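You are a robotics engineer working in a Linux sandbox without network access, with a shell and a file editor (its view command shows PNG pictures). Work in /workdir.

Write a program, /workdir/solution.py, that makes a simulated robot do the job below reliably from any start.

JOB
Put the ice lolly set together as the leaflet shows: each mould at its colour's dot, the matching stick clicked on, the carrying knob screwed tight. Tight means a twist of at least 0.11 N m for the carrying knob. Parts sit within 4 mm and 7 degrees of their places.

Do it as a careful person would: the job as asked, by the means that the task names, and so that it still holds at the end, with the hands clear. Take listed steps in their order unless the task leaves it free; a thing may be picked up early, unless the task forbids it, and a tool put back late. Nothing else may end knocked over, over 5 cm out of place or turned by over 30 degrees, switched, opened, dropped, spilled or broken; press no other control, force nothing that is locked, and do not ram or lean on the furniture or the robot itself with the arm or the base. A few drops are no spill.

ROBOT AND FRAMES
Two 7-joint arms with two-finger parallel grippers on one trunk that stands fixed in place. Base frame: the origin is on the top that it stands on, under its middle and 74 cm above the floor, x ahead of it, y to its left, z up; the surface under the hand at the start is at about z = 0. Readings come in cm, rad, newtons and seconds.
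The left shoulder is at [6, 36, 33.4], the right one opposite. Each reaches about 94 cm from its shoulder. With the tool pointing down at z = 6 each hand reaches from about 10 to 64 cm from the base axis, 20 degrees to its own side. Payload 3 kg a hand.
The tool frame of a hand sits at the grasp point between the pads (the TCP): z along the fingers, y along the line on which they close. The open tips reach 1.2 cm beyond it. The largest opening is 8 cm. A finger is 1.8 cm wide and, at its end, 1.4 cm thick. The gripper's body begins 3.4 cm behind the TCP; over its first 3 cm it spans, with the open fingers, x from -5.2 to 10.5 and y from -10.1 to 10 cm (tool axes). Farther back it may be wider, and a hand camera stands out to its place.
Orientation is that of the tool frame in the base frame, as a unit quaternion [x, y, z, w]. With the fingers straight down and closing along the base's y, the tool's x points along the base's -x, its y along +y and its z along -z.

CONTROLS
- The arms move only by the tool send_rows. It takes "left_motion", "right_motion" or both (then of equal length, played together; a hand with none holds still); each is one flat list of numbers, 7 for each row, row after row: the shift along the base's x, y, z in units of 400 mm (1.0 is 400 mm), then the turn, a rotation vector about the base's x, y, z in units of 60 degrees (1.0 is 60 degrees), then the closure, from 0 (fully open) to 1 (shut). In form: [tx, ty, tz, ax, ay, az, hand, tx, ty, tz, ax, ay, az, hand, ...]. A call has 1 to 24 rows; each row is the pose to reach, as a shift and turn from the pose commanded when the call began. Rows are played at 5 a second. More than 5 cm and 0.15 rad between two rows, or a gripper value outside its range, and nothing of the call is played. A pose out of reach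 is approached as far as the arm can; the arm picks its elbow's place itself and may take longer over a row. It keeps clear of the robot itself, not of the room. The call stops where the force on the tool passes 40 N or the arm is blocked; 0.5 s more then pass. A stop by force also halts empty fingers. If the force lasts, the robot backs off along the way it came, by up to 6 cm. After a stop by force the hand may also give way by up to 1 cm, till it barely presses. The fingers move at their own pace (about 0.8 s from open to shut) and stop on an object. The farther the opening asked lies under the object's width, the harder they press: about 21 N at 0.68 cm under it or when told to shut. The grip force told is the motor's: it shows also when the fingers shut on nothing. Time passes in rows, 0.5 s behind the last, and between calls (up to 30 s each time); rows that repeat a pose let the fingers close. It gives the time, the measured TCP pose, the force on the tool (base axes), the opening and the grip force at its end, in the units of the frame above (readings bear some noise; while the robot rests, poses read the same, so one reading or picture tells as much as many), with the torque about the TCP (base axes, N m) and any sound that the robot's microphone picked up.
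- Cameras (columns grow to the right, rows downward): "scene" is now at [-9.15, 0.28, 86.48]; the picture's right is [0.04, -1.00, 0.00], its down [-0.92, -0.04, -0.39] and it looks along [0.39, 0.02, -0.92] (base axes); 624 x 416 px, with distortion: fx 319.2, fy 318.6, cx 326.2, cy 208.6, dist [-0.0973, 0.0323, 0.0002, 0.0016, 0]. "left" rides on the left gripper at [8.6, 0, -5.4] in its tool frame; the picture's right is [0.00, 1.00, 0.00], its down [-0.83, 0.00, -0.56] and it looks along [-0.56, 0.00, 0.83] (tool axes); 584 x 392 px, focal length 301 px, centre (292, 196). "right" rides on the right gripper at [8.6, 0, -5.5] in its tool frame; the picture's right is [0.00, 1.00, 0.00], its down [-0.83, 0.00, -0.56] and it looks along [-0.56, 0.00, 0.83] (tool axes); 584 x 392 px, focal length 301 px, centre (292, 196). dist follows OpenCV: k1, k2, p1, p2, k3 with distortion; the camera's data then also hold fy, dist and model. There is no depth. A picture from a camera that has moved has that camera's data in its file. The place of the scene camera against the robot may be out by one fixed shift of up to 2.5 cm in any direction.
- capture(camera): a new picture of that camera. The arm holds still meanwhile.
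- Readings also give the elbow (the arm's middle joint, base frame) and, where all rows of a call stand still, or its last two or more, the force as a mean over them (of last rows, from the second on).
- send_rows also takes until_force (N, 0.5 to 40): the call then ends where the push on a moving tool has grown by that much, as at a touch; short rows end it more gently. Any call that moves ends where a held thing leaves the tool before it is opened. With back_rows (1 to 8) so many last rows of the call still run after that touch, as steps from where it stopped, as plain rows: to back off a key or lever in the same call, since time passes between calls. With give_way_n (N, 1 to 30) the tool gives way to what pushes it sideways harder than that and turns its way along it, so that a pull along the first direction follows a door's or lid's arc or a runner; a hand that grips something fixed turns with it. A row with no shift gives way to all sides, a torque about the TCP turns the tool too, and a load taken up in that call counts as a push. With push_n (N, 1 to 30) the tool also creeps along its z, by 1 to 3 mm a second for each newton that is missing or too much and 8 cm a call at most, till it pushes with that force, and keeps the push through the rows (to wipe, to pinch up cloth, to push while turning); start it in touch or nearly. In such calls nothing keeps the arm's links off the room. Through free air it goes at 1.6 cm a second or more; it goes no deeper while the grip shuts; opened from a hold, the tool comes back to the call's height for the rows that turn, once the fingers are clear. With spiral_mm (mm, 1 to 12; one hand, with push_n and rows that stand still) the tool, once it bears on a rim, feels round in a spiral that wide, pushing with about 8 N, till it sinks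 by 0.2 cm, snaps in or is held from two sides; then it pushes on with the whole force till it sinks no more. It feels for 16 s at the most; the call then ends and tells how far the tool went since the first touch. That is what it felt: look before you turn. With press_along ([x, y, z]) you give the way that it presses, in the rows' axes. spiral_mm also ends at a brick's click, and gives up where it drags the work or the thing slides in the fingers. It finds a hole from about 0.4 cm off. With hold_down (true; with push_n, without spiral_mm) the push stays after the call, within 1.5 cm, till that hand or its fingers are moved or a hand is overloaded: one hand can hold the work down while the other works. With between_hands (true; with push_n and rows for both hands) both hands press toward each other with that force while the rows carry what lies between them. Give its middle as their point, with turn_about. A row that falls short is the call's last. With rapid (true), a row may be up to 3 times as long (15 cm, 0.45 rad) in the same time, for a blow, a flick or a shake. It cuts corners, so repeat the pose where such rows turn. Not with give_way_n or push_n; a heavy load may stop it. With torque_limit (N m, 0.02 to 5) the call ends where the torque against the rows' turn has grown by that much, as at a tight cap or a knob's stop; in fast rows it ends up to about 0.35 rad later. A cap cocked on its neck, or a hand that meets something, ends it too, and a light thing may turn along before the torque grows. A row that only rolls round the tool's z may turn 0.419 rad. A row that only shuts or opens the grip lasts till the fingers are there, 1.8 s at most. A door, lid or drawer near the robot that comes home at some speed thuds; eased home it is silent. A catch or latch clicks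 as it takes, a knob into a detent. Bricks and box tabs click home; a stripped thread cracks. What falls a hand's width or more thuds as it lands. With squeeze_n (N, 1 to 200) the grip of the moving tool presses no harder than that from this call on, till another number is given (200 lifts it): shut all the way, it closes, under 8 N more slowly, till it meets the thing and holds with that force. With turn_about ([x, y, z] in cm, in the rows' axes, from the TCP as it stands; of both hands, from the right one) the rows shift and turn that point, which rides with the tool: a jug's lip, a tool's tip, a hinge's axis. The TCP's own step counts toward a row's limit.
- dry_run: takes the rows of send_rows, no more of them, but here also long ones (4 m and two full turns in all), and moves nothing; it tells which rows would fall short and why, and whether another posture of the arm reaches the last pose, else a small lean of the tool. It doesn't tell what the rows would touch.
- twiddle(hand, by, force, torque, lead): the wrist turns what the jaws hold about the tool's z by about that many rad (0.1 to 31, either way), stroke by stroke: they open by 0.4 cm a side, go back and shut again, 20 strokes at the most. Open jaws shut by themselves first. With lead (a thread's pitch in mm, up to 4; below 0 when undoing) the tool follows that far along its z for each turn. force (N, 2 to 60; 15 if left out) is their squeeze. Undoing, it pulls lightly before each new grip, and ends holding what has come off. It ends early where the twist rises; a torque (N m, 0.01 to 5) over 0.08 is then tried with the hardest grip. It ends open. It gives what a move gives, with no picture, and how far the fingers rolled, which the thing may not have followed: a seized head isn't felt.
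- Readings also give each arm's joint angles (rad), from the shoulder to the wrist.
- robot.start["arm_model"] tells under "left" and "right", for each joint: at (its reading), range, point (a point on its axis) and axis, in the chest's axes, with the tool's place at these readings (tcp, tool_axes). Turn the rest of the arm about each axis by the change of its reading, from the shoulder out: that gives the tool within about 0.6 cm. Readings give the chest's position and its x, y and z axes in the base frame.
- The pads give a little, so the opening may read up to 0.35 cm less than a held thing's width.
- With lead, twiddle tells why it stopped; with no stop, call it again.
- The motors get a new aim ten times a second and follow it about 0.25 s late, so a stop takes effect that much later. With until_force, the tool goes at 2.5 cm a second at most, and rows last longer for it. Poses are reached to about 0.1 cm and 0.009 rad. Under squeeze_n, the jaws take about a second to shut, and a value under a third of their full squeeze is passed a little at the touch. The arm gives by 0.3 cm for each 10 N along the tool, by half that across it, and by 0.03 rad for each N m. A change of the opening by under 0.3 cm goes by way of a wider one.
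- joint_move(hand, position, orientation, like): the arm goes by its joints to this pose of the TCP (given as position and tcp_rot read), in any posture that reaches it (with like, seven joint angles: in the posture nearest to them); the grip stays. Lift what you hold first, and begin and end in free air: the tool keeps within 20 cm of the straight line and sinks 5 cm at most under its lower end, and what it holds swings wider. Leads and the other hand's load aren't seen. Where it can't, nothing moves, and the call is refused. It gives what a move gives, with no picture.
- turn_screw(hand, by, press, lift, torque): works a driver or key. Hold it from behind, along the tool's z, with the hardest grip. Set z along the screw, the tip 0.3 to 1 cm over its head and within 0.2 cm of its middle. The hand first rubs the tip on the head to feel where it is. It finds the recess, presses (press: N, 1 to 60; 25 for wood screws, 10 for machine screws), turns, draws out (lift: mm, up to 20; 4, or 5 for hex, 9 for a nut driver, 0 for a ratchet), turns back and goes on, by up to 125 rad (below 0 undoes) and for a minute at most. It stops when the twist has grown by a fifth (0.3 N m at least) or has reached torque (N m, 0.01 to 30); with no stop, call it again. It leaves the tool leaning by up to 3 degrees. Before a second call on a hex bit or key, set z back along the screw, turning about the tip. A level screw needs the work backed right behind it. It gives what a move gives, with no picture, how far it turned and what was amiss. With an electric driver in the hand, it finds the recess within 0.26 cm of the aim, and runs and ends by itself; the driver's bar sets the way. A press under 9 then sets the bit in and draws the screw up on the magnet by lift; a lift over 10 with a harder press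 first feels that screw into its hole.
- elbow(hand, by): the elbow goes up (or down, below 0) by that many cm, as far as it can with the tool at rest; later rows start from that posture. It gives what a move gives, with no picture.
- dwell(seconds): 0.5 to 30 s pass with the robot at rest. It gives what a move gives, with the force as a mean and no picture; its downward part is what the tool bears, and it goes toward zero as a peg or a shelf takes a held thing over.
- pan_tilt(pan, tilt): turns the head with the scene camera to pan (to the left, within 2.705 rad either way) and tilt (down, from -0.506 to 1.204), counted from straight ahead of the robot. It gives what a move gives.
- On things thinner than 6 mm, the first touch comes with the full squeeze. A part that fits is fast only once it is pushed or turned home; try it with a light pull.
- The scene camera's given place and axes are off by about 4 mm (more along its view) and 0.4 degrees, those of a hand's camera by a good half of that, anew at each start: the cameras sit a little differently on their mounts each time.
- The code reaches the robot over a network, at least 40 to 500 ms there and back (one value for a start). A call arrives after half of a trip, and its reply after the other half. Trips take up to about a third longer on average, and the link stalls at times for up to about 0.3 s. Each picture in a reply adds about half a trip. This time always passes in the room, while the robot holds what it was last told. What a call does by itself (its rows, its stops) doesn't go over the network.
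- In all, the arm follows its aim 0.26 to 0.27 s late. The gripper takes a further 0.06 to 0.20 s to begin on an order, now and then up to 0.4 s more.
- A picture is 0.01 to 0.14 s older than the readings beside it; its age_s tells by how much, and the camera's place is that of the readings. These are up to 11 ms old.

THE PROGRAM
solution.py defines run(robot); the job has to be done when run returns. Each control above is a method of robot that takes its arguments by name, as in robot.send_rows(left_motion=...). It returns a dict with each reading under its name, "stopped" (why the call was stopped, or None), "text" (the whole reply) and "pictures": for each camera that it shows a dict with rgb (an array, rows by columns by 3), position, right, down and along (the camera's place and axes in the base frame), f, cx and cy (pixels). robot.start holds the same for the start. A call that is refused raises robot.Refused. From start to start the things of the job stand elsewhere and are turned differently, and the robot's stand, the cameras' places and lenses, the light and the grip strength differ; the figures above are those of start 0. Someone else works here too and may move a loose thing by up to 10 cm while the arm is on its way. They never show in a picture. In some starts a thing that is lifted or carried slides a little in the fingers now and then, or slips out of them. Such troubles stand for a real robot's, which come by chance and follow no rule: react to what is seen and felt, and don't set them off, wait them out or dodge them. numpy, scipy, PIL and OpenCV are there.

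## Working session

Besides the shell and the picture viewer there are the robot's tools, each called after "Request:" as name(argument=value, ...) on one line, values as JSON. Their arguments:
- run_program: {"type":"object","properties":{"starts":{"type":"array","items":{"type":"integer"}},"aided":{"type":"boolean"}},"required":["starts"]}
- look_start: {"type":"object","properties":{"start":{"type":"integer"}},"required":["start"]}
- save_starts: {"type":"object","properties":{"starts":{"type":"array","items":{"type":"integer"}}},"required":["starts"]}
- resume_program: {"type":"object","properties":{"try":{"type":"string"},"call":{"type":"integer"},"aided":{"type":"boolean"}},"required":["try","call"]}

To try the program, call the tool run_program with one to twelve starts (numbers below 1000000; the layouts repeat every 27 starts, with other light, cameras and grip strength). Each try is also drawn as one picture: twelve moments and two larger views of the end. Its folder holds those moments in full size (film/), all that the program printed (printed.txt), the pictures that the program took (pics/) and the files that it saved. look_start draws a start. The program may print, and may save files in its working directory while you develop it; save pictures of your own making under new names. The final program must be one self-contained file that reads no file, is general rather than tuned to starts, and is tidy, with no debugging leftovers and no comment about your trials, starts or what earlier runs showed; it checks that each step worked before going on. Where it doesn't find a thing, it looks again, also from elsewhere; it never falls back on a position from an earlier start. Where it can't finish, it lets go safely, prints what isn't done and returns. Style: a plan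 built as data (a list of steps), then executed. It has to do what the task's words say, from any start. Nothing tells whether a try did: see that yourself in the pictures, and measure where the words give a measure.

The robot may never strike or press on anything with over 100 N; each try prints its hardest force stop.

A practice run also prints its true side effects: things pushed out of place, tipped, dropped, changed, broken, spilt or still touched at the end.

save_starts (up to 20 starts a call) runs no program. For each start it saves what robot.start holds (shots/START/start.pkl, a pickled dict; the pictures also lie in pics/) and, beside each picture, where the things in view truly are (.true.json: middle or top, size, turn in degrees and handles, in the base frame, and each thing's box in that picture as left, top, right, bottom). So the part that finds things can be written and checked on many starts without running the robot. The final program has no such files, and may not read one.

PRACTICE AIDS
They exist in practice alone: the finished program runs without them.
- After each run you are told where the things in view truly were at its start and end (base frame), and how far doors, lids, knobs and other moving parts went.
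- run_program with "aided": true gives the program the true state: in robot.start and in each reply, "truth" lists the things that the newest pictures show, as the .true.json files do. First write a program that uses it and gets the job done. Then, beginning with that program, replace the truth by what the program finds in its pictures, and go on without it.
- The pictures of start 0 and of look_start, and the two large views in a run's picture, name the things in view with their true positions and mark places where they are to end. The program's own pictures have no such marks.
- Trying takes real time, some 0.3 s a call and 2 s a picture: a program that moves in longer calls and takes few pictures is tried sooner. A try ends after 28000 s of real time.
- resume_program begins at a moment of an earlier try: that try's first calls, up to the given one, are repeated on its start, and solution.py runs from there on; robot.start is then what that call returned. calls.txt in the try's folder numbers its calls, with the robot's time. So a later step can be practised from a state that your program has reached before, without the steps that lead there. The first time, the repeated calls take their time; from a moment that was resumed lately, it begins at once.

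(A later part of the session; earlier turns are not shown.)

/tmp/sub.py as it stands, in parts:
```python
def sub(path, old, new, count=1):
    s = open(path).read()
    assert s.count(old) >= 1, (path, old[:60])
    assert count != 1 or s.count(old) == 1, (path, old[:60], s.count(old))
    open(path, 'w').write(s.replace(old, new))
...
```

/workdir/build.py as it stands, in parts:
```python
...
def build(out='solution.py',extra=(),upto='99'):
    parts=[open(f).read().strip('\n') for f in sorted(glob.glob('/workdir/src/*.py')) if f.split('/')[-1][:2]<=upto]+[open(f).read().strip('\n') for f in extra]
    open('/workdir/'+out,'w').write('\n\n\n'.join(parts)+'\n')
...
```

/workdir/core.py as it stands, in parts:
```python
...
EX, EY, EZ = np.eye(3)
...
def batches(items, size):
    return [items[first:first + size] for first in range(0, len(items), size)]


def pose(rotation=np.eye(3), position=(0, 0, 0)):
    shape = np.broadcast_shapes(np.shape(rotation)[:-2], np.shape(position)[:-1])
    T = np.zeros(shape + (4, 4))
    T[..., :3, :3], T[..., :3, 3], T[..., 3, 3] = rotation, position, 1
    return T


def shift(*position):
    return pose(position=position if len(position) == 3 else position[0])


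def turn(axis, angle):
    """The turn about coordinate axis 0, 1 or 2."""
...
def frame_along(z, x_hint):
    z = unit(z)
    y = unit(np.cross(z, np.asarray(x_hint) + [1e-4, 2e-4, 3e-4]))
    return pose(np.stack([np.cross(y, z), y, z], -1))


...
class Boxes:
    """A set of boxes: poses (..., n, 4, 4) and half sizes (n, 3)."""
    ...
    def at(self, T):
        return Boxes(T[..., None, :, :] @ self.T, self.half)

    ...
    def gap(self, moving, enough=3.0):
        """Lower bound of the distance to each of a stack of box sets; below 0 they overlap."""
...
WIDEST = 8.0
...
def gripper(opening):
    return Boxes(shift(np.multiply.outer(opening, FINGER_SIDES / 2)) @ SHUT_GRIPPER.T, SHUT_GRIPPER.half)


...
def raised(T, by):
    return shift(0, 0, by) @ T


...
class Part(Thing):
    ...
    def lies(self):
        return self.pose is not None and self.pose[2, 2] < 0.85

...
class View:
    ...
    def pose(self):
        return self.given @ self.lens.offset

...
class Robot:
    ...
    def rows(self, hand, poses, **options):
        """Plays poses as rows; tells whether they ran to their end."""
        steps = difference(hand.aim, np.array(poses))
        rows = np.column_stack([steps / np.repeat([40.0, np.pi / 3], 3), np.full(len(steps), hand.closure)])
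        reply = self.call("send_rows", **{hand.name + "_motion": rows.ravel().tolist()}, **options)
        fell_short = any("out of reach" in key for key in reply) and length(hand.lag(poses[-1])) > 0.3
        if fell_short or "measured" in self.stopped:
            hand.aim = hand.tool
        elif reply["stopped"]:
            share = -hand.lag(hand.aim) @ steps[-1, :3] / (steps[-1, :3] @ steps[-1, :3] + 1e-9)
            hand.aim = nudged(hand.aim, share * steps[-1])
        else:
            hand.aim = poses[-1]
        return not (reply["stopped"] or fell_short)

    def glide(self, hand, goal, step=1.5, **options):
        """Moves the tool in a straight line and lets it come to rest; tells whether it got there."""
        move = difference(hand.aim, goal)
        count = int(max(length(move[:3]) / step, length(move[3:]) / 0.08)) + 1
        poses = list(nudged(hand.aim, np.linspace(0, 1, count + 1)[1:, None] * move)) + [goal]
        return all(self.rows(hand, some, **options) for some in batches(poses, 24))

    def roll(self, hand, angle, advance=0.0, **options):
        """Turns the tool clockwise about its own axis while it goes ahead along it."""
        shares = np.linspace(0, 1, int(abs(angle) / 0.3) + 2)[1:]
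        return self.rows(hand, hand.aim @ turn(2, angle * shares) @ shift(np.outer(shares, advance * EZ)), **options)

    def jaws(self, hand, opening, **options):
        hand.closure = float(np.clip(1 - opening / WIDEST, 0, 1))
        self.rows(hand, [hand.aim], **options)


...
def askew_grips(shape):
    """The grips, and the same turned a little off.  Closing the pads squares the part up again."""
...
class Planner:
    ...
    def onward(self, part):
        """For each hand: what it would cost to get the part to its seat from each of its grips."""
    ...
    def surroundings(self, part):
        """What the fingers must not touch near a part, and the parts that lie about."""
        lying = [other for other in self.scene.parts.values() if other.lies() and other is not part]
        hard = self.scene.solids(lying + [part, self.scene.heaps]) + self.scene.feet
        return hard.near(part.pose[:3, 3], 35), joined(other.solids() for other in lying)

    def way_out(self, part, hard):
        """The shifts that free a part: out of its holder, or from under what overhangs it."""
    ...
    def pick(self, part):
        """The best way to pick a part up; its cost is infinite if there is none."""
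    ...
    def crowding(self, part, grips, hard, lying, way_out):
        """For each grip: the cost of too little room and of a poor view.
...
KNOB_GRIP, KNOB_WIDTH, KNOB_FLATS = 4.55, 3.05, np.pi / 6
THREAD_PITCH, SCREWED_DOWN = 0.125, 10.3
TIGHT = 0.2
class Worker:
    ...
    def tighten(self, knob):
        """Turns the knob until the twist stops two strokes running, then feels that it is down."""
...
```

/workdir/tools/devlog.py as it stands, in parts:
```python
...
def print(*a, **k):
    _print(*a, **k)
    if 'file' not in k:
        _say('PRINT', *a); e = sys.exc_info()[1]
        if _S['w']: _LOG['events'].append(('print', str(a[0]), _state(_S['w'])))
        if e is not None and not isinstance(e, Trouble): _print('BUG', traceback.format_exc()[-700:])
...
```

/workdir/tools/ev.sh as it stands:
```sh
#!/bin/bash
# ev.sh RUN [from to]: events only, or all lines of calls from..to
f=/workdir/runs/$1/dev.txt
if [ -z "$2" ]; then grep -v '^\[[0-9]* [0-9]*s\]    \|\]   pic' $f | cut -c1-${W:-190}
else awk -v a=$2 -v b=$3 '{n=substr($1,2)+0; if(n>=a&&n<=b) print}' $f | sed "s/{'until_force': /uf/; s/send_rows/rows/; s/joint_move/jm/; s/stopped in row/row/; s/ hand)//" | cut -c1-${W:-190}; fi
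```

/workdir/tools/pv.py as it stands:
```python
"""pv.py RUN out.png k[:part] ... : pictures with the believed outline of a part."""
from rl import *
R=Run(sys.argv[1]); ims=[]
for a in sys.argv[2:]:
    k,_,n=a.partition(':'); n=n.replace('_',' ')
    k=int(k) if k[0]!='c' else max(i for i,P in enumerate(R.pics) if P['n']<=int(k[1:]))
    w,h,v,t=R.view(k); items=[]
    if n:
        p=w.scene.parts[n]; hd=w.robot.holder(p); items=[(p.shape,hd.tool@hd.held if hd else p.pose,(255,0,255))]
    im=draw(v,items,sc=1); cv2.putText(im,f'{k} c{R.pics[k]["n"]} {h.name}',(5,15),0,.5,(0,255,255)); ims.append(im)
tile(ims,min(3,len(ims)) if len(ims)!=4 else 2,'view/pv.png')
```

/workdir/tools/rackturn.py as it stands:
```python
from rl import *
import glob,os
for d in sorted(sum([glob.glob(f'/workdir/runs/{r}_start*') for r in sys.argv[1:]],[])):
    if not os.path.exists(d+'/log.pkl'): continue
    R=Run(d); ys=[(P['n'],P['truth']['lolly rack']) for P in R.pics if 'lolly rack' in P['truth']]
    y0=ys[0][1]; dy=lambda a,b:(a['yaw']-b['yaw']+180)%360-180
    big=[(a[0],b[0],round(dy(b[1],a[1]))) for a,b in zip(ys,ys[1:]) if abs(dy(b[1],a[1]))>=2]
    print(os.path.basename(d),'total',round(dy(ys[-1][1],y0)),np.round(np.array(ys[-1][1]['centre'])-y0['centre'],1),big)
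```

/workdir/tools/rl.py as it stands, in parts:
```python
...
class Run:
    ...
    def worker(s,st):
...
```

View /workdir/view/pv.png

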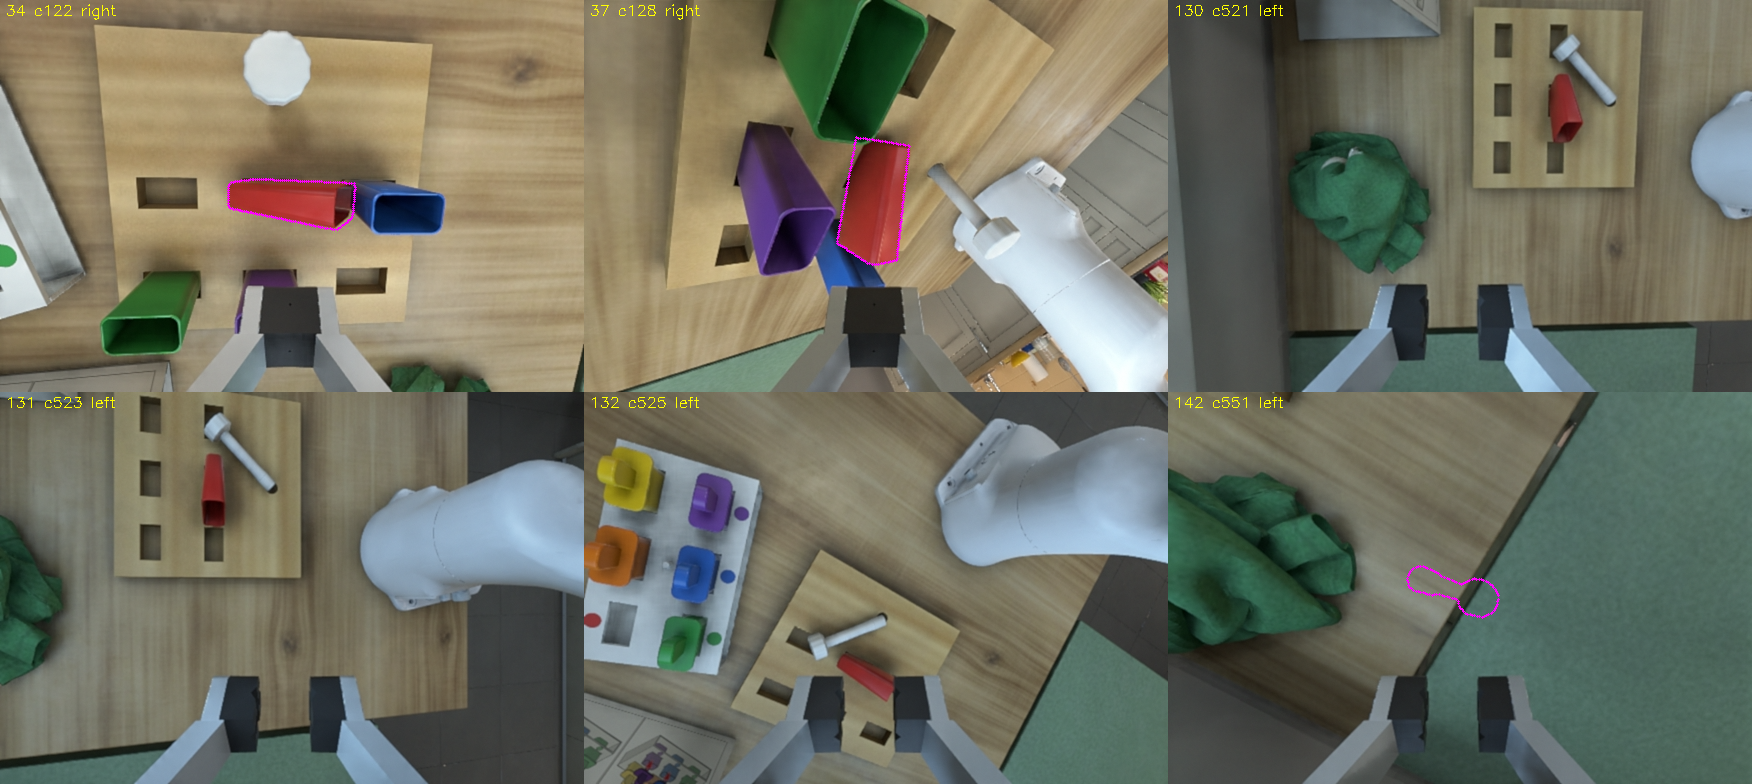

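```bash
cd /workdir && cat src/45_vision.py | sed -n 1,150p
```

```text
# ----------------------------------------------------------------------------
# Pictures, and fitting shapes to them.
# ----------------------------------------------------------------------------

# Hue, its tolerance (degrees) and the saturation from which a colour counts.
HUES = {"red": (0, 11, 0.36), "orange": (24, 11, 0.57), "yellow": (50, 13, 0.55),
        "green": (128, 28, 0.26), "blue": (220, 18, 0.37), "purple": (266, 24, 0.22)}
WOOD_TINT = np.array([1.11, 1.0, 0.80])

PICTURE_DOWN = np.array([-0.8264, 0, -0.5631])
CAMERA_MOUNT = pose(np.stack([EY, PICTURE_DOWN, np.cross(EY, PICTURE_DOWN)], -1), (8.56, 0, -5.47))
MOUNT_SPREAD = np.array([0.13, 0.13, 0.27, 0.003, 0.003, 0.003])


def ramp(value, zero, one):
    return np.clip((value - zero) / (one - zero), 0, 1)


def kept(method):
    """Keeps the images, with values from 0 to 1, that a method of View works out."""
    @functools.wraps(method)
    def recall(view, *arguments):
        key = (method.__name__,) + arguments
        if key not in view.maps:
            view.maps[key] = np.uint8(255 * method(view, *arguments) + 0.5)
        return np.float32(view.maps[key]) / 255
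    return recall


class Lens:
    """What has been learnt about one camera: how it sits on its mount, and its colour cast."""

    def __init__(self):
        self.offset = np.eye(4)
        self.gains = np.ones(3, np.float32)

    def balance(self, views):
        wood = np.concatenate([view.rgb[view.map("wood") > 0.5][::20] for view in views])
        if len(wood) > 100:
            self.gains = np.clip(WOOD_TINT / np.median((wood + 1) / (wood[:, 1:2] + 1), 0), 0.85, 1.15).astype(np.float32)
        for view in views:
            view.maps.clear()


class View:
    """A picture, with the parts of the robot that may be in it.

    The picture's own data and the tool's reading both tell where the camera is; they are averaged.
    """

    def __init__(self, picture, tool, lens, robot):
        self.rgb = np.asarray(picture["rgb"], np.float32)
        self.given = pose(np.array([picture[k] for k in ("right", "down", "along")]).T, picture["position"])
        gap = difference(self.given, tool @ CAMERA_MOUNT)
        if length(gap[:3]) < 0.3:
            self.given = nudged(self.given, gap / 2)
        self.focus, self.centre = picture["f"], np.array([picture["cx"], picture["cy"]]) - 0.5
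        self.lens, self.robot = lens, robot[robot.distances(self.given[:3, 3]) > 1.0]
        self.maps = {}

    def pose(self):
        return self.given @ self.lens.offset

    def eye(self):
        return self.pose()[:3, 3]

    def project(self, points):
        """Pixel of each point, and its depth."""
        camera = self.pose()
        local = (points - camera[:3, 3]) @ camera[:3, :3]
        return self.centre + self.focus * local[..., :2] / np.maximum(local[..., 2:], 0.1), local[..., 2]

    def on_plane(self, pixels, z):
        camera = self.pose()
        rays = np.column_stack([(pixels - self.centre) / self.focus, np.ones(len(pixels))]) @ camera[:3, :3].T
        return camera[:3, 3] + rays * ((z - camera[2, 3]) / np.minimum(rays[:, 2], -1e-3))[:, None]

    def frames(self, pixels, border=3):
        return ((pixels > border) & (pixels < np.array(self.rgb.shape[1::-1]) - 1 - border)).all(-1)

    def shows(self, points, solids=Boxes()):
        pixels, depth = self.project(points)
        shown = self.frames(pixels) & (depth > 1)
        shown[shown] = ~(self.robot + solids).hides(self.eye(), points[shown])
        return shown

    @kept
    def unmasked(self):
        """1 where the robot is not in the picture."""
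        mask = np.ones(self.rgb.shape[:2], np.float32)
        for pixels, depth in zip(*self.project(self.robot.corners())):
            if (depth > 1.5).sum() > 3:
                cv2.fillConvexPoly(mask, cv2.convexHull(pixels[depth > 1.5].astype(np.int32)), 0)
        return mask

    def covered(self, solids):
        """1 where something stands before the table's top."""
        rows, columns = np.mgrid[2:self.rgb.shape[0]:4, 2:self.rgb.shape[1]:4]
        hidden = solids.hides(self.eye(), self.on_plane(np.column_stack([columns.ravel(), rows.ravel()]), 0.1))
        return cv2.resize(cv2.dilate(np.float32(hidden.reshape(rows.shape)), np.ones((3, 3))), self.rgb.shape[1::-1])

    @kept
    def specks(self, colour):
        """Like map, without the patches that are too large for a part."""
        sure = self.map(colour)
        size = int(6.5 * self.focus / max(self.eye()[2] - 9, 12) / 4) | 1
        large = cv2.morphologyEx(cv2.resize(sure, None, fx=0.25, fy=0.25, interpolation=cv2.INTER_AREA),
                                 cv2.MORPH_OPEN, cv2.getStructuringElement(cv2.MORPH_ELLIPSE, (size, size)))
        return sure * ramp(cv2.resize(cv2.dilate(large, np.ones((3, 3))), sure.shape[::-1]), 0.6, 0.2)

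    @kept
    def map(self, colour):
        """From 0 to 1 for each pixel: how surely it has that colour ("any" is any of the six)."""
        if colour == "any":
            return np.max([self.map(other) for other in COLOURS], 0)
        rgb = cv2.GaussianBlur(self.rgb, (0, 0), 0.5) * self.lens.gains
        hue, saturation, value = cv2.split(cv2.cvtColor(rgb, cv2.COLOR_RGB2HSV))
        saturation = saturation * value / (value + 3)
        if colour in HUES:
            middle, tolerance, least = HUES[colour]
            off = np.abs((hue - middle + 180) % 360 - 180)
            return ramp(off, tolerance + 4, tolerance - 3) * ramp(saturation, least - 0.08, least + 0.08)
        if colour == "paper":
            return ramp(saturation, 0.23, 0.13) * ramp(value, 40, 60)
        warmth = saturation * np.cos(np.radians(hue - 38))
        if colour == "wood":
            return ramp(warmth, 0.13, 0.22) * ramp(saturation, 0.6, 0.5) * ramp(np.abs(hue - 39), 22, 15)
        return ramp(warmth, 0.14, 0.04) * ramp(saturation, 0.36, 0.28) * ramp(value, 45, 70)


def sample(image, pixels):
    flat = np.float32(pixels).reshape(-1, 2)
    padded = np.resize(flat, (len(flat) // 512 + 1, 512, 2))
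    values = cv2.remap(image, padded, None, cv2.INTER_LINEAR, borderMode=cv2.BORDER_REPLICATE)
    return values.reshape((-1,) + image.shape[2:])[:len(flat)].reshape(pixels.shape[:-1] + image.shape[2:])


def silhouette(view, shape, T):
    """Points of a shape that lie on its outline in a picture, with the outward direction there."""
    hulls = []
    for piece in shape.pieces:
        pixels, depth = view.project(apply(T, piece))
        if depth.min() > 1:
            order = cv2.convexHull(np.float32(pixels), returnPoints=False).ravel()
            edge = pixels[np.roll(order, -1)] - pixels[order]
            hulls.append((piece[order], pixels[order], unit(edge[:, ::-1] * [1, -1]), length(edge)))
    spacing = max(2.0, sum(hull[3].sum() for hull in hulls) / 150)
    points, normals = [np.zeros((0, 3))], [np.zeros((0, 2))]
    for corners, pixels, outward, sides in hulls:
        ends = np.cumsum(sides)
```

```bash
cd /workdir && cat > tools/t607.py <<'EOF'
from rl import *
import time
np.set_printoptions(precision=2,suppress=True,linewidth=200)
R=Run('028_start607')
evs=[e for e in R.events if e[0]=='pick' and e[1]=='red mould']
for ev in (evs[1],evs[-1]):
    w=R.worker(ev[2]); p=w.scene.parts['red mould']; pl=w.planner
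    print(p.pose[:3,3],p.pose[:3,2],p.lies(),'block',w.scene.block.pose[:3,3], 'heaps',len(w.scene.heaps.T))
    hard,lying=pl.surroundings(p); way=pl.way_out(p,hard); on=pl.onward(p); print('way',way,[np.min(v) for v in on.values()])
    grips=askew_grips(p.shape); tools=p.pose@grips.tool
    ok=(tools[:,2,2]<0.1)
    print(len(grips),ok.sum(),np.sort(hard.gap(gripper(grips.opening[ok]).at(tools[ok]),1.5))[::-1][:10])
    cr=pl.crowding(p,grips[ok],hard,lying,way); print(np.sort(cr)[:10])
    print(pl.pick(p).cost)
EOF
./py tools/t607.py
```

```text
[34.32 29.83  4.18] [0.   0.87 0.5 ] True block [34.39 28.55  0.  ] heaps 6
way [[1.73 1.   0.25]
 [1.73 1.   2.75]
 [1.73 1.   5.75]] [np.float64(0.0015412955355329605), np.float64(0.002409174675088495)]
5724 3109 [0.64 0.64 0.64 0.64 0.63 0.63 0.62 0.62 0.61 0.61]
[inf inf inf inf inf inf inf inf inf inf]
inf
[34.4  29.86  4.07] [-0.    0.88  0.48] True block [34.39 28.55  0.  ] heaps 6
way [[1.73 1.   0.25]
 [1.73 1.   2.75]
 [1.73 1.   5.75]] [np.float64(inf), np.float64(inf)]
5724 3120 [2.76 2.76 2.74 2.74 2.73 2.73 2.71 2.71 2.71 2.71]
[0.17 0.17 0.17 0.17 0.17 0.17 0.17 0.17 0.17 0.17]
inf
```

```bash
cd /workdir && ./py tools/rackturn.py 028; grep -n "INJECT\|PRINT" runs/028_start604/dev.txt | cut -c1-150; grep -n "torque_limit" runs/028_start604/dev.txt | sed "s/{'torque_limit': 0.2}//; s/send_rows//" | cut -c1-150
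```

```text
028_start600 total 2 [-0.2 -0.2  0. ] [(605, 667, 2)]
028_start601 total -3 [-0.2  0.1  0. ] [(739, 808, -2)]
028_start602 total 1 [ 0.2 -0.1  0. ] [(618, 681, 2)]
028_start603 total -3 [ 0.2 -0.2  0. ] [(619, 683, -2)]
028_start604 total -22 [-1.3  0.2  0. ] [(375, 382, -8), (550, 613, -15)]
028_start605 total 0 [-0.1 -0.4  0. ] []
028_start606 total 1 [-0.1 -0.2  0. ] []
028_start607 total 0 [-0.2  0.   0. ] []
028_start608 total -8 [0.2 0.1 0. ] [(435, 498, -8)]
028_start609 total 3 [ 0.4 -0.2  0. ] [(419, 482, 3)]
204:[162 314s] INJECT drop blue mould [32.28 21.08 39.51]
207:[164 316s] PRINT Trying to set the blue mould at its dot: it slipped out of the fingers.
483:[383 734s] INJECT drop blue stick [ 25.78 -15.4   10.16]
486:[385 737s] PRINT Trying to click the blue stick on: it slipped out of the fingers.
613:[489 929s] INJECT drop knob [20.4  22.13 17.6 ]
616:[491 933s] PRINT Trying to start the carrying knob on its stud: it slipped out of the fingers.
755:[620 1176s] PRINT Trying to look the set over: the rack is not where it was.
757:[621 1179s] PRINT The lolly set is put together.
688:[555 1051s]     right [20.96 -0.56 15.46] o 3.04 F [-3.6, -3.4, 10.2] Tz 0.01     
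694:[561 1063s]     right [20.87 -0.52 15.36] o 3.02 F [-4.6, -2.0, 8.8] Tz 0.02     
700:[567 1076s]     right [20.87 -0.5  15.33] o 3.04 F [-5.1, -4.4, 12.0] Tz 0.0     
706:[573 1088s]     right [20.95 -0.53 15.2 ] o 3.04 F [-1.5, -3.1, 10.9] Tz -0.03     
712:[579 1101s]     right [20.95 -0.38 15.15] o 3.03 F [-4.7, -1.1, 11.3] Tz 0.01     
718:[585 1114s]     right [21.06 -0.44 15.02] o 3.02 F [-1.9, -3.4, 11.1] Tz -0.01     
724:[591 1126s]     right [21.02 -0.45 14.88] o 3.0 F [1.9, -3.2, 11.2] Tz -0.03     
730:[597 1138s]     right [21.03 -0.44 14.84] o 3.04 F [-0.5, -0.5, 1.7] Tz 0.07  stopped in row 15 (right hand): the torque grew by the amount asked;
736:[603 1146s]     right [21.05 -0.37 14.86] o 3.04 F [0.2, 0.0, 0.9] Tz 0.02  stopped in row 3 (right hand): the torque grew by the amount asked; th
```

```bash
cd /workdir && W=150 tools/ev.sh 028_start604 372 384; W=130 tools/ev.sh 028_start604 550 604 | grep -v "pic " | awk 'NR<16 || NR>40'; ls tools/x_*
```

```text
[372 717s]    jm right [ 43.23 -36.02  64.42] o 2.65 F [0.8, 0.2, -0.2] Tz -0.01     
[373 719s]    jm left [51.47  5.61 39.56] o 3.44 F [-0.3, -0.1, 1.0] Tz -0.02     
[374 721s]    jm left [ 25.78 -15.35   9.73] o 3.44 F [0.6, 0.1, -0.2] Tz -0.02     
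[375 721s]   pic 80 left
[375 721s] refit blue stick 0.91 moved [-0.01 -0.07 -0.08 -0.03 -0.03  0.02] ERR [ 0.12 -0.03 -0.03] tilt 119/120 yaw 3 (0.1s)
[375 721s] confirm blue stick ERR [0.14 0.03 0.01] tilt 119/120 yaw 3 (0.3s)
[376 723s]    rows left [ 25.65 -15.28   9.65] o 3.44 F [0.3, 0.1, -0.5] Tz -0.01     
[377 726s]    rows left [ 25.76 -15.3    4.64] o 3.44 F [-0.2, 0.7, 0.3] Tz 0.01 uf3.0}    
[378 727s]    rows left [ 25.78 -15.31   4.68] o 0.25 F [0.7, -0.3, 1.3] Tz -0.03     
[379 728s]    rows left [ 25.77 -15.3    4.67] o 0.25 F [1.0, 0.0, 0.9] Tz -0.02 uf10}    
[380 730s]    rows left [ 25.84 -15.33   7.14] o 0.25 F [-0.2, 0.5, 0.3] Tz -0.02 uf10}    
[381 732s]    rows left [ 25.77 -15.4   10.16] o 0.25 F [1.0, 0.6, -0.6] Tz 0.0 uf10}    
[382 732s]   pic 81 left
[382 732s] inspect blue stick 0.87 held [ 3.08 -0.    1.96] z[ 0.87 -0.    0.5 ] ERR [-0.04 -0.12 -0.3 ] tilt 120/120 yaw -0 (0.2s)
[382 732s] passing z3.3 w1.2 p0 s0.0 k0 (1.2s)
[383 734s]    rows right [ 43.25 -36.03  64.4 ] o 2.65 F [0.4, 0.3, 0.3] Tz 0.01     
[383 734s] INJECT drop blue stick [ 25.78 -15.4   10.16]
[384 736s]    rows left [ 25.78 -15.39  10.15] o 2.28 F [0.0, -0.1, -0.1] Tz 0.02     
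[551 1042s]    rows right [20.83 -0.41 20.57] o 4.54 F [1.3, 0.1, 0.0] Tz 0.03     
[552 1044s]    rows right [20.93 -0.62 15.55] o 4.54 F [0.4, -0.1, 0.6] Tz -0.06 uf3.0}    
[553 1046s]    rows right [20.91 -0.6  15.56] o 3.04 F [-0.4, 0.0, -0.8] Tz -0.01     
[554 1047s]    rows right [20.92 -0.59 15.55] o 3.04 F [-5.2, -2.4, 8.3] Tz 0.0     
[555 1051s]    rows right [20.96 -0.56 15.46] o 3.04 F [-3.6, -3.4, 10.2] Tz 0.01 {'torque_limit': 0.2}    
[556 1052s]    rows right [20.96 -0.58 15.46] o 4.52 F [0.2, -0.9, 0.0] Tz 0.01     
[557 1056s]    rows right [20.95 -0.49 15.06] o 4.52 F [-0.2, 0.9, -0.3] Tz -0.01     
[558 1057s]    rows right [20.93 -0.49 15.47] o 4.52 F [0.2, -0.5, 0.2] Tz 0.0 uf3.0}    
[559 1058s]    rows right [20.93 -0.49 15.47] o 3.02 F [0.6, 0.7, 0.0] Tz 0.01     
[560 1059s]    rows right [20.94 -0.48 15.47] o 3.02 F [-0.9, -3.1, 8.8] Tz 0.0     
[561 1063s]    rows right [20.87 -0.52 15.36] o 3.02 F [-4.6, -2.0, 8.8] Tz 0.02 {'torque_limit': 0.2}    
[562 1065s]    rows right [20.87 -0.52 15.36] o 4.55 F [0.2, -0.5, -0.3] Tz -0.04     
[563 1069s]    rows right [20.99 -0.5  15.02] o 4.55 F [-0.3, 0.1, 0.1] Tz -0.01     
[564 1070s]    rows right [21.02 -0.5  15.32] o 4.55 F [0.3, 0.0, 0.3] Tz -0.03 uf3.0}    
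[565 1071s]    rows right [20.98 -0.47 15.43] o 3.04 F [-0.1, 0.5, -0.4] Tz -0.03     
[591 1126s]    rows right [21.02 -0.45 14.88] o 3.0 F [1.9, -3.2, 11.2] Tz -0.03 {'torque_limit': 0.2}    
[592 1127s]    rows right [21.03 -0.46 14.87] o 4.52 F [0.2, 0.2, 0.8] Tz 0.0     
[593 1131s]    rows right [20.96 -0.48 14.5 ] o 4.52 F [-0.3, 0.4, 0.3] Tz 0.0     
[594 1132s]    rows right [20.97 -0.5  14.92] o 4.52 F [0.2, 0.5, -0.4] Tz -0.01 uf3.0}    
[595 1133s]    rows right [20.97 -0.5  14.92] o 3.05 F [0.2, -0.9, -0.3] Tz -0.03     
[596 1134s]    rows right [20.98 -0.49 14.92] o 3.05 F [-0.7, -2.3, 7.7] Tz -0.01     
[597 1138s]    rows right [21.03 -0.44 14.84] o 3.04 F [-0.5, -0.5, 1.7] Tz 0.07 {'torque_limit': 0.2} row 15 (right: the torque g
[598 1139s]    rows right [21.04 -0.44 14.84] o 4.5 F [0.7, -0.8, -0.4] Tz -0.01     
[599 1142s]    rows right [21.06 -0.42 14.87] o 4.5 F [0.2, -0.6, -1.1] Tz -0.03     
[600 1143s]    rows right [21.07 -0.42 14.88] o 4.5 F [-0.4, 0.3, -0.3] Tz -0.02 uf3.0}    
[601 1144s]    rows right [21.03 -0.43 14.87] o 3.04 F [-1.1, 1.2, 0.1] Tz 0.01     
[602 1146s]    rows right [21.02 -0.41 14.86] o 3.04 F [-2.5, -1.4, 8.7] Tz -0.01     
[603 1146s]    rows right [21.05 -0.37 14.86] o 3.04 F [0.2, 0.0, 0.9] Tz 0.02 {'torque_limit': 0.2} row 3 (right: the torque grew
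[604 1148s]    rows right [21.05 -0.37 14.86] o 4.53 F [-1.2, -0.1, 0.3] Tz 0.01     
tools/x_drag.py
tools/x_dry.py
tools/x_knob.py
tools/x_mini.py
tools/x_split.py
tools/x_trouble.py
```

```bash
cd /workdir && grep -n -A22 "def stroke" src_021/80_handling.py | head -40; grep -n -A16 "def stroke" src_022/80_handling.py; cat tools/x_knob.py | head -50; ./py tools/pv.py 028_start604 80:blue_stick 81:blue_stick; for d in runs/02[578]_start*; do grep "torque_limit" $d/dev.txt | grep -v stopped | sed 's/.*F \[[^,]*, [^,]*, \([^]]*\)\].*/\1/' | sort -n | awk -v d=$(basename $d) '{a[NR]=$1} END{printf "%s:%s..%s ", substr(d,10), a[1], a[NR]}'; done
```

```text
236:    def stroke(self, hand, knob):
237-        """Turns the knob as far as the wrist goes; tells whether it is down and tight."""
238-        robot, before = self.robot, hand.q[6]
239-        angle = hand.room_to_roll()[1] - 0.4
240-        robot.glide(hand, raised(hand.aim, -0.3))
241-        ran_free = robot.roll(hand, angle, 0.08 + THREAD_PITCH * angle / (2 * np.pi), torque_limit=TIGHT)
242-        height = knob.pose[2, 3] - THREAD_PITCH * abs(hand.q[6] - before) / (2 * np.pi)
243-        knob.pose = raised(knob.pose, max(height, SCREWED_DOWN) - knob.pose[2, 3])
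244-        if ran_free:
245-            return False
246-        robot.rows(hand, [raised(hand.aim, -0.2) @ turn(2, 0.06)] + [raised(hand.aim, -0.2) @ turn(2, 0.12)] * 4)
247-        return hand.torque[2] > TIGHT and height < SCREWED_DOWN + 0.3
248-
249-    def withdraw(self):
250-        """Lays down whatever is still held and takes the hands away."""
251-        for hand in self.robot.hands:
252-            with contextlib.suppress(Trouble):
253-                if hand.load:
254-                    self.put_down(hand)
255-                self.robot.rest(hand)
291:    def stroke(self, hand, knob):
292-        """Turns the knob as far as the wrist goes; tells whether the twist of a tight knob ended that.
293-
294-        A push holds the light rack still meanwhile.
295-        """
296-        robot, before = self.robot, hand.q[6]
297-        angle = hand.room_to_roll()[1] - 0.4
298-        robot.glide(hand, raised(hand.aim, -0.3))
299-        robot.roll(hand, angle, 0.08 + THREAD_PITCH * angle / (2 * np.pi), torque_limit=TIGHT)
300-        height = knob.pose[2, 3] - THREAD_PITCH * abs(hand.q[6] - before) / (2 * np.pi)
301-        knob.pose = raised(knob.pose, max(height, SCREWED_DOWN) - knob.pose[2, 3])
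302-        return "torque" in robot.stopped
303-
304-    def withdraw(self):
305-        """Lays down whatever is still held and takes the hands away."""
306-        for hand in self.robot.hands:
307-            with contextlib.suppress(Trouble):
def _screw(self, part):
    robot = self.robot
    hand, seat = self.bring(part)
    view = robot.picture(hand, hand.load)
    self.eyes.inspect(hand, [view], may_pivot=False)
    target = self.eyes.find_seat(hand, view, seat)
    goal = target @ inverse(hand.held)
    robot.glide(hand, raised(goal, RISE))
    def roll(by, step, **o):
        n = int(np.ceil(abs(by) / step))
        return robot.rows(hand, [hand.aim @ turn(2, by * k / n) for k in range(1, n + 1)], **o)
    def state(tag):
        r = _S['last']; robot.link.capture(camera=hand.name); tr = _S['truth']
        k, rk = tr.get('carrying knob', {}), tr.get('lolly rack', {})
        print(tag, hand.tool[:3, 3], 'h', round(-hand.lag(goal)[2], 2), 'q7', round(hand.q[6], 2), 'T', r[hand.name + '_wrist_torque'], 'F', r[hand.name + '_wrist_force'][2], 'o', hand.opening,
              'K', np.array(k.get('centre', [0, 0, 0])) - np.array(rk.get('centre', [0, 0, 0])) * [1, 1, 0], k.get('yaw'), k.get('tilt'), 'R', rk.get('yaw'), (r['stopped'] or '')[:70], r.get('heard') or '')
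        return r
    robot.glide(hand, raised(goal, 1.9), step=0.5, until_force=3); state('above')
    for off in (0.6, 0.45, 0.3, 0.15, -0.3, -0.45, 0):
        above = shift(off * unit(goal[:3, 1] * [1, 1, 0]) + 1.8 * EZ) @ goal
        robot.glide(hand, above, step=0.5)
        robot.glide(hand, shift(hand.lag(above) * [1, 1, 0] - 1.5 * EZ) @ above, step=0.15, until_force=2.5); state(f'off {off}')
        if off: robot.glide(hand, raised(hand.aim, 1.0))
    sign = hand.arm.mirror
    r0 = min(4.5, 1.9 - hand.q[6] * sign if sign < 0 else hand.arm.high[6] - 0.15 - hand.q[6]); print('first', r0, sign, hand.arm.low[6], hand.arm.high[6], _S['last'].get(hand.name + " joints allow a turn about the tool's z of"))
    room = lambda: (hand.arm.high[6] - hand.q[6], hand.q[6] - hand.arm.low[6])[::int(sign)]
    if room()[0] > 0.6: roll(room()[0] - 0.25, 0.3, push_n=6, torque_limit=0.12); state('first stroke')
    robot.glide(hand, raised(hand.aim, 0.6), step=0.1, until_force=2); state('pull')
    robot.glide(hand, raised(hand.aim, -1.0), step=0.1, until_force=2.5); state('down')
    robot.jaws(hand, KNOB_OPENING); state('open')
    robot.glide(hand, shift(target[:3, 3] + (KNOB_GRIP + 0.87) * EZ) @ frame_along(-EZ, hand.tool[:3, 0]))
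    def back(): 
        by = np.floor((room()[1] - 0.2) / (np.pi / 6)) * np.pi / 6
        robot.jaws(hand, KNOB_OPENING)
        if by > 0: roll(-by, 0.41)
        robot.jaws(hand, 0)
    for stroke in range(12):
        back()
        ok = roll(room()[0] - 0.25, 0.41, push_n=8, torque_limit=0.12); r = state(f'stroke {stroke}')
        if not ok or -hand.lag(shift(target[:3, 3] + KNOB_GRIP * EZ))[2] < 0.1: break
    for stroke in range(4):
        if not ok: break
        back()
        for k in range(3):
            ok = roll(min(1.7, room()[0] - 0.2), 0.08, push_n=8, torque_limit=0.08)
            if not ok: break
        r = state(f'slow {stroke}')
    print(r['text'][-700:])
    if room()[0] < 1.6:
        robot.jaws(hand, KNOB_OPENING); roll(-np.pi / 2, 0.41); robot.jaws(hand, 0)
1:7.8..15.0 11:7.1..12.5 13:5.5..11.7 17:7.8..14.9 19:9.5..12.3 20:7.1..12.7 22:7.9..11.4 26:6.5..14.2 8:8.9..12.0 9:8.1..12.9 540:6.8..9.6 542:8.0..13.1 543:8.3..11.8 544:3.1..10.3 546:6.7..12.6 547:5.6..12.9 554:9.3..13.0 555:6.7..10.9 563:7.3..15.3 564:6.0..10.9 600:6.3..11.5 601:6.0..12.3 602:7.3..14.1 603:8.6..14.9 604:8.8..12.0 605:7.1..11.7 606:7.6..10.9 607:.. 608:10.3..13.2 609:7.4..13.9 
```

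View /workdir/view/pv.png

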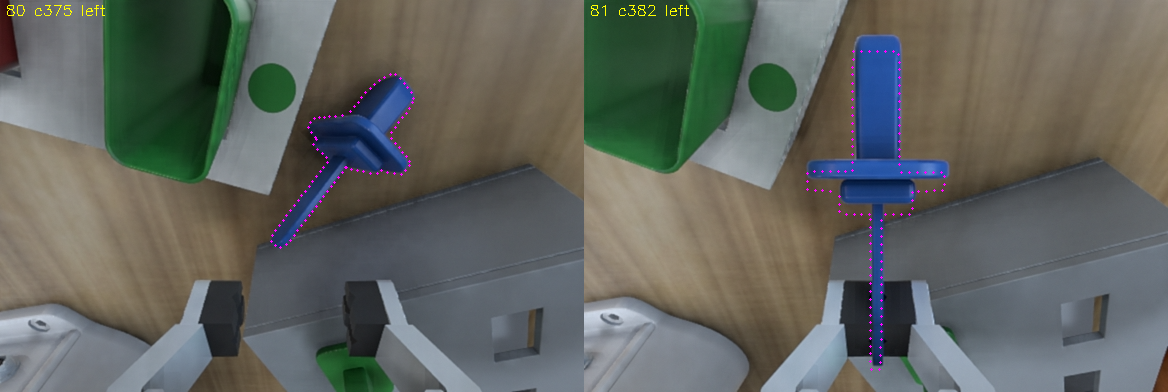

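```bash
cd /workdir && cat tools/x_split.py | head -30; cat tools/x_drag.py | head -20; grep -n "" runs/028_start608/calls.txt | sed -n '428,440p' | cut -c1-150; W=120 tools/ev.sh 028_start608 428 438
```

```text
MODEL={'at': [0.08151, -0.00017, 0.05411, 2.09125, 0.0, 1.05069, 0.13526], 'range': [[-2.86234, 2.86234], [-1.72788, 1.72788], [-2.86234, 2.86234], [0.10472, 3.03687], [-2.86234, 2.86234], [-0.57596, 3.12414], [-3.64774, 2.07694]], 'point': [[6.0, -36.0, 0.0], [6.0, -36.0, 0.0], [5.99, -36.0, 31.6], [14.17, -34.88, 31.61], [51.24, -29.82, 19.68], [51.24, -29.82, 19.68], [59.96, -28.64, 8.98]], 'axis': [[0.0, 0.0, 1.0], [-0.0814, 0.9967, 0.0], [-0.0002, 0.0, 1.0], [-0.1352, 0.9908, 0.0], [0.8598, 0.1173, -0.497], [-0.1353, 0.9908, -0.0001], [-0.0001, -0.0001, -1.0]], 'slides': [False, False, False, False, False, False, False], 'tcp': [59.96, -28.64, -1.02], 'tool_axes': [[-1.0, -0.0004, 0.0001], [-0.0004, 1.0, -0.0001], [-0.0001, -0.0001, -1.0]]}
CHEST=[0.01, -0.01, 33.4]
np.set_printoptions(precision=2, suppress=True, linewidth=200)
def run(robot):
    arm = Arm(MODEL, np.array(CHEST)); S = dict(q=np.array(robot.start['right_joint angles']))
    print('start', S['q'], robot.start['right_opening'])
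    def go(q, like=True):
        T = arm.tool(q)
        try:
            r = robot.joint_move(hand='right', position=T[:3, 3].tolist(), orientation=Rotation.from_matrix(T[:3, :3]).as_quat().tolist(), **(dict(like=list(map(float, q))) if like else {}))
        except robot.Refused as e:
            return False
        S['q'] = np.array(r['right_joint angles']); S['t'] = r['time']
        if np.abs(S['q'] - q).max() > 0.1: print('   got', S['q'], 'for', q)
        return True
    def split(a, b, depth=0):
        if go(b): return 1
        if depth == 4: return -99
        m = (a + b) / 2; n = split(a, m, depth + 1)
        return n if n < 0 else n + split(m, b, depth + 1)
    q0 = S['q'].copy(); q1 = np.array([0., -0.6, 0., 1.9, 1.5, 0.63, 0.06])
    tests = [('full', q1), ('half', (q0 + q1) / 2), ('quarter', q0 + (q1 - q0) / 4), ('eighth', q0 + (q1 - q0) / 8)]
    for j, ds in ((5, (1.08, 0.5, 0.25)), (4, (-0.74, -2.2)), (6, (1.04,))):
        for dd in ds: tests.append((f'q{j + 1} {dd}', q0 + dd * np.eye(7)[j]))
    for name, q in tests:
        ok = go(q); print(name, ok, 'back', split(q, q0) if ok else '')
        if np.abs(S['q'] - q0).max() > 0.1: print('lost', S['q']); break
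    print('split', split(S['q'], q1), S['q'])
    print('split back', split(S['q'], q0), S['q'])
    print('nolike', go(q1, False), S['q'])
def _run(link):
    w=Worker(link); rb=w.robot; w.get_ready(); w.eyes.survey(OVERVIEW); st=w.scene.stand
    def truth():
        t=[t for t in link.capture(camera='scene' if 0 else hand.name)['truth'] if t['name']=='drying stand']; return t and (t[0]['centre'],t[0]['yaw'])
    tools=shift(st.pose[:3,3]+(STAND_TOP+1.2)*EZ)@frame_along(-EZ,st.pose[:3,1])@turn(2,np.array([0,np.pi]))
    opts=[]
    for h in rb.hands:
        q,c=w.planner.reach(h,np.stack([tools,raised(tools,HOVER)],1)); opts+=zip(c,[h]*2,q,tools)
    c,hand,q,T=min(opts,key=lambda o:o[0]); rb.go(hand,q,raised(T,HOVER)); print('stand',st.pose[:3,3],truth())
    for force,by in ((6,(-4,0,0)),(12,(4,0,0)),(12,(0,-3,0)),(6,(0,3,0))):
        rb.glide(hand,raised(T,1)); w.press(hand,2,3); a=hand.tool
        rb.rows(hand,[hand.aim]*5+list(shift(np.outer(np.linspace(0,1,13),by))@hand.aim),push_n=force); print(force,by,rb.stopped,(hand.tool-a)[:3,3],_S['last'][hand.name+'_wrist_force'])
        hand.aim=hand.tool; rb.glide(hand,raised(hand.aim,HOVER)); T=shift(by)@T; print('   ',truth(),(hand.tool-hand.aim)[:3,3])
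428:428 847.9 s send_rows
429:429 850.8 s send_rows
430:430 852.7 s send_rows
431:431 854.4 s send_rows
432:432 854.6 s capture
433:433 856.3 s send_rows
434:434 857.6 s joint_move
435:435 857.7 s capture
436:436 859.4 s send_rows
437:437 862.3 s send_rows
438:438 863.9 s send_rows
439:439 865.0 s send_rows
440:440 869.1 s send_rows
[428 848s]    rows right [29.35 -6.43 15.34] o 3.05 F [0.2, 0.6, -0.7] Tz 0.01 uf4} row 2 (right: FORCE   
[429 851s]    rows right [29.41 -6.57 15.37] o 3.05 F [-1.6, 3.0, 3.6] Tz -0.03     
[430 853s]    rows right [29.39 -6.53 15.34] o 4.48 F [-0.1, -0.9, -0.3] Tz -0.01     
[431 854s]    rows right [29.52 -6.72 20.22] o 4.48 F [-1.0, -0.6, 0.6] Tz 0.0     
[432 854s]   pic 96 right
[432 854s] sits_right knob True off [0. 0. 0.] ERR [-0.14 -0.03 -0.  ] tilt 0/0 yaw -78 (0.1s)
[433 856s]    rows right [29.52 -6.72 20.2 ] o 4.57 F [0.1, 0.0, 0.2] Tz 0.01     
[434 858s]    jm right [29.16 -6.5  20.58] o 4.57 F [-0.5, -0.4, 0.7] Tz 0.0     
[435 858s]   pic 97 right
[436 859s]    rows right [29.15 -6.52 20.5 ] o 4.57 F [0.5, 0.1, 0.0] Tz -0.08     
[437 862s]    rows right [29.33 -6.58 15.55] o 4.57 F [0.0, 0.0, -0.9] Tz -0.01 uf3.0}    
[438 864s]    rows right [29.31 -6.56 15.56] o 3.02 F [-1.0, 1.1, 0.0] Tz -0.01     
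```

```bash
cd /workdir && cat > /tmp/e3.py <<'EOF'
from sub import sub
sub('src/60_robot.py','''    def roll(self, hand, angle, advance=0.0, **options):
        """Turns the tool clockwise about its own axis while it goes ahead along it."""
        shares = np.linspace(0, 1, int(abs(angle) / 0.3) + 2)[1:]
        return self.rows(hand, hand.aim @ turn(2, angle * shares) @ shift(np.outer(shares, advance * EZ)), **options)
''','''    def roll(self, hand, angle, advance=0.0, step=0.3, **options):
        """Turns the tool clockwise about its own axis while it goes ahead along it."""
        shares = np.linspace(0, 1, int(abs(angle) / step) + 2)[1:]
        poses = hand.aim @ turn(2, angle * shares) @ shift(np.outer(shares, advance * EZ))
        return all(self.rows(hand, some, **options) for some in batches(poses, 24))
''')
sub('src/80_handling.py','''        A push holds the light rack still meanwhile.
''','''        A push holds the light rack still meanwhile, and slow rows keep the turn from overshooting.
''')
sub('src/80_handling.py','''raised(hand.aim, -0.3))
        robot.roll(hand, angle, 0.08 + THREAD_PITCH * angle / (2 * np.pi), torque_limit=TIGHT)''','''raised(hand.aim, -0.36))
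        robot.roll(hand, angle, 0.08 + THREAD_PITCH * angle / (2 * np.pi), step=0.11, torque_limit=TIGHT)''')
EOF
./py /tmp/e3.py; cat > tools/mkresume.py <<'EOF'
"""mkresume.py RUN PIC body.py : builds a solution.py that restores the belief at that picture and runs _body(w, link)."""
from rl import *
import base64, build
R=Run(sys.argv[1]); k=int(sys.argv[2]); st=R.pics[k]['state']
d={a:b for a,b in R.d.items() if a!='truth'}
blob=base64.b64encode(pickle.dumps((d,st))).decode()
open('/tmp/resume_part.py','w').write(f'''
import base64
_D,_ST=pickle.loads(base64.b64decode("{blob}"))
def _run(link):
    now=link.start; link.start={{**_D,**{{k:v for k,v in now.items() if k.startswith(('left_','right_'))}}}}
    w=Worker(link); sc=w.scene; st=_ST
    sc.rack.pose,sc.stand.pose,sc.leaflet.pose=st['rack'],st['stand'],st['leaf']; sc.heaps=Boxes(*st['heaps']); sc.block.pose=st.get('block'); sc.back,sc.right,sc.left=st['table']
    sc.unseen=Boxes(); sc.outdated=False
    for n,p in sc.parts.items(): p.pose,p.match,p.is_set=st['parts'][n]
    for h in w.robot.hands:
        x=st['hands'][h.name]; h.held,h.release=x['held'],x['release']; h.load=sc.parts[x['load']] if x['load'] else None; h.lens.offset,h.lens.gains=x['off'],x['gains']
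        h.closure=1.0 if h.load else float(np.clip(1-h.opening/WIDEST,0,1))
    _body(w,link)
''')
build.build('core.py'); build.build('solution.py',['tools/devlog.py','/tmp/resume_part.py',sys.argv[3]]); print('call',R.pics[k]['n'])
EOF
cat > tools/x_tight.py <<'EOF'
def _body(w, link):
    knob = w.scene.parts['knob']; knob.is_set = True; rb = w.robot
    def state(tag, hand):
        r = _S['last']; link.capture(camera=hand.name); k, rk = _S['truth']['carrying knob'], _S['truth']['lolly rack']
        print(tag, 'rel', (k['yaw'] - rk['yaw']) % 360, 'rack', rk['yaw'], 'z', k['centre'][2], 'q7 %.1f' % np.degrees(hand.q[6]), 'Tz', r[hand.name + '_wrist_torque'][2], 'Fz', r[hand.name + '_wrist_force'][2], (r['stopped'] or '')[:260] if tag == 'stroke' else '')
    f = Worker.stroke
    def g(self, hand, knob):
        _S['hand'] = hand; r = f(self, hand, knob); state('stroke', hand); return r
    Worker.stroke = g
    w.tighten(knob); hand = _S['hand']; state('end', hand)
    rb.jaws(hand, 4.5); rb.roll(hand, -np.pi / 3)
    rb.glide(hand, shift(knob.pose[:3, 3] + KNOB_GRIP * EZ) @ frame_along(-EZ, hand.aim[:3, 0]), until_force=3); rb.jaws(hand, 0); state('regrip', hand)
    rb.glide(hand, raised(hand.aim, -0.45))
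    for _ in range(7):
        rb.rows(hand, [hand.aim @ turn(2, 0.03)] * 4); state('turn', hand)
EOF
./py tools/mkresume.py 028_start608 96 tools/x_tight.py
```

```text
call 432
```

Request:
resume_program(try="028_start608", call=431, aided=true)

```text
start 608: the program ran to its end; ended at 853 s after 7 calls; force stops 0; side effects: none; picture: runs/029_start608/film.png
truly, at the start (base frame, cm): lolly rack middle [29.1, -6.6, 3.2], turned -155.0 degrees; red lolly mould middle [34.5, 18.5, 4.5], turned -90.0 degrees; orange lolly mould middle [39.4, 35.8, 4.0], turned -36.0 degrees; yellow lolly mould middle [34.5, 10.7, 4.5], turned -90.0 degrees; green lolly mould middle [42.0, 10.7, 4.5], turned -90.0 degrees; blue lolly mould middle [30.9, 33.0, 4.0], turned 8.0 degrees; purple lolly mould middle [42.0, 18.5, 4.5], turned -90.0 degrees; red lolly stick middle [40.4, -41.4, 5.9], turned -86.0 degrees; orange lolly stick middle [41.2, -53.8, 3.0], turned -9.0 degrees; yellow lolly stick middle [39.9, -33.6, 5.9], turned -86.0 degrees; green lolly stick middle [24.0, -23.5, 4.7], turned -161.0 degrees; blue lolly stick middle [39.3, -25.8, 5.9], turned -86.0 degrees; purple lolly stick middle [19.5, -33.4, 1.9], turned 137.0 degrees; carrying knob middle [19.1, 26.3, 5.2], turned 123.0 degrees; lolly leaflet middle [60.6, -11.8, 13.3], turned -90.0 degrees; drying stand middle [35.9, -33.8, 3.4], turned -86.0 degrees
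truly, at the end (base frame, cm): lolly rack middle [29.0, -6.6, 3.2], turned -155.0 degrees; red lolly mould middle [35.8, -7.3, 7.4], turned 24.0 degrees; orange lolly mould middle [30.4, -9.7, 4.6], turned 25.0 degrees; yellow lolly mould middle [24.0, -12.7, 4.5], turned -155.0 degrees; blue lolly mould middle [27.5, -3.5, 4.5], turned -155.0 degrees; purple lolly mould middle [21.0, -6.5, 4.5], turned -155.0 degrees; red lolly stick middle [45.2, -15.6, 1.9], turned -96.0 degrees; orange lolly stick middle [30.2, -9.8, 8.7], turned 24.0 degrees; yellow lolly stick middle [40.0, -33.6, 5.9], turned -87.0 degrees; green lolly stick middle [34.2, -0.4, 7.6], turned 25.0 degrees; blue lolly stick middle [27.5, -3.5, 7.7], turned -155.0 degrees; purple lolly stick middle [21.0, -6.5, 7.6], turned 25.0 degrees; carrying knob middle [30.3, -7.4, 10.7], turned 98.0 degrees; mould block middle [34.5, 18.5, 1.1], turned -90.0 degrees; drying stand middle [36.0, -33.8, 3.4], turned -87.0 degrees; lolly leaflet middle [60.6, -11.8, 13.3], turned -90.0 degrees
truly, parts that move: second window handle turns from 0 (shut) to 90 (open) degrees: 0 at the start, 0 to 0 on the way, 0 at the end; second window sash turns from 0 (shut) to 80 (open) degrees: 0 at the start, 0 to 0 on the way, 0 at the end
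Traceback (most recent call last):
  File "solution.py", line 2518, in run
    try: _run(_Link(robot))
         ~~~~^^^^^^^^^^^^^^
  File "solution.py", line 2535, in _run
    _body(w,link)
    ~~~~~^^^^^^^^
  File "solution.py", line 2547, in _body
    w.tighten(knob); hand = _S['hand']; state('end', hand)
    ~~~~~~~~~^^^^^^
  File "solution.py", line 2340, in tighten
    raise self.eyes.lose_track(knob)
<run_path>.Trouble: the knob is not where it was

calls 7 pics 1 cpu 2
```

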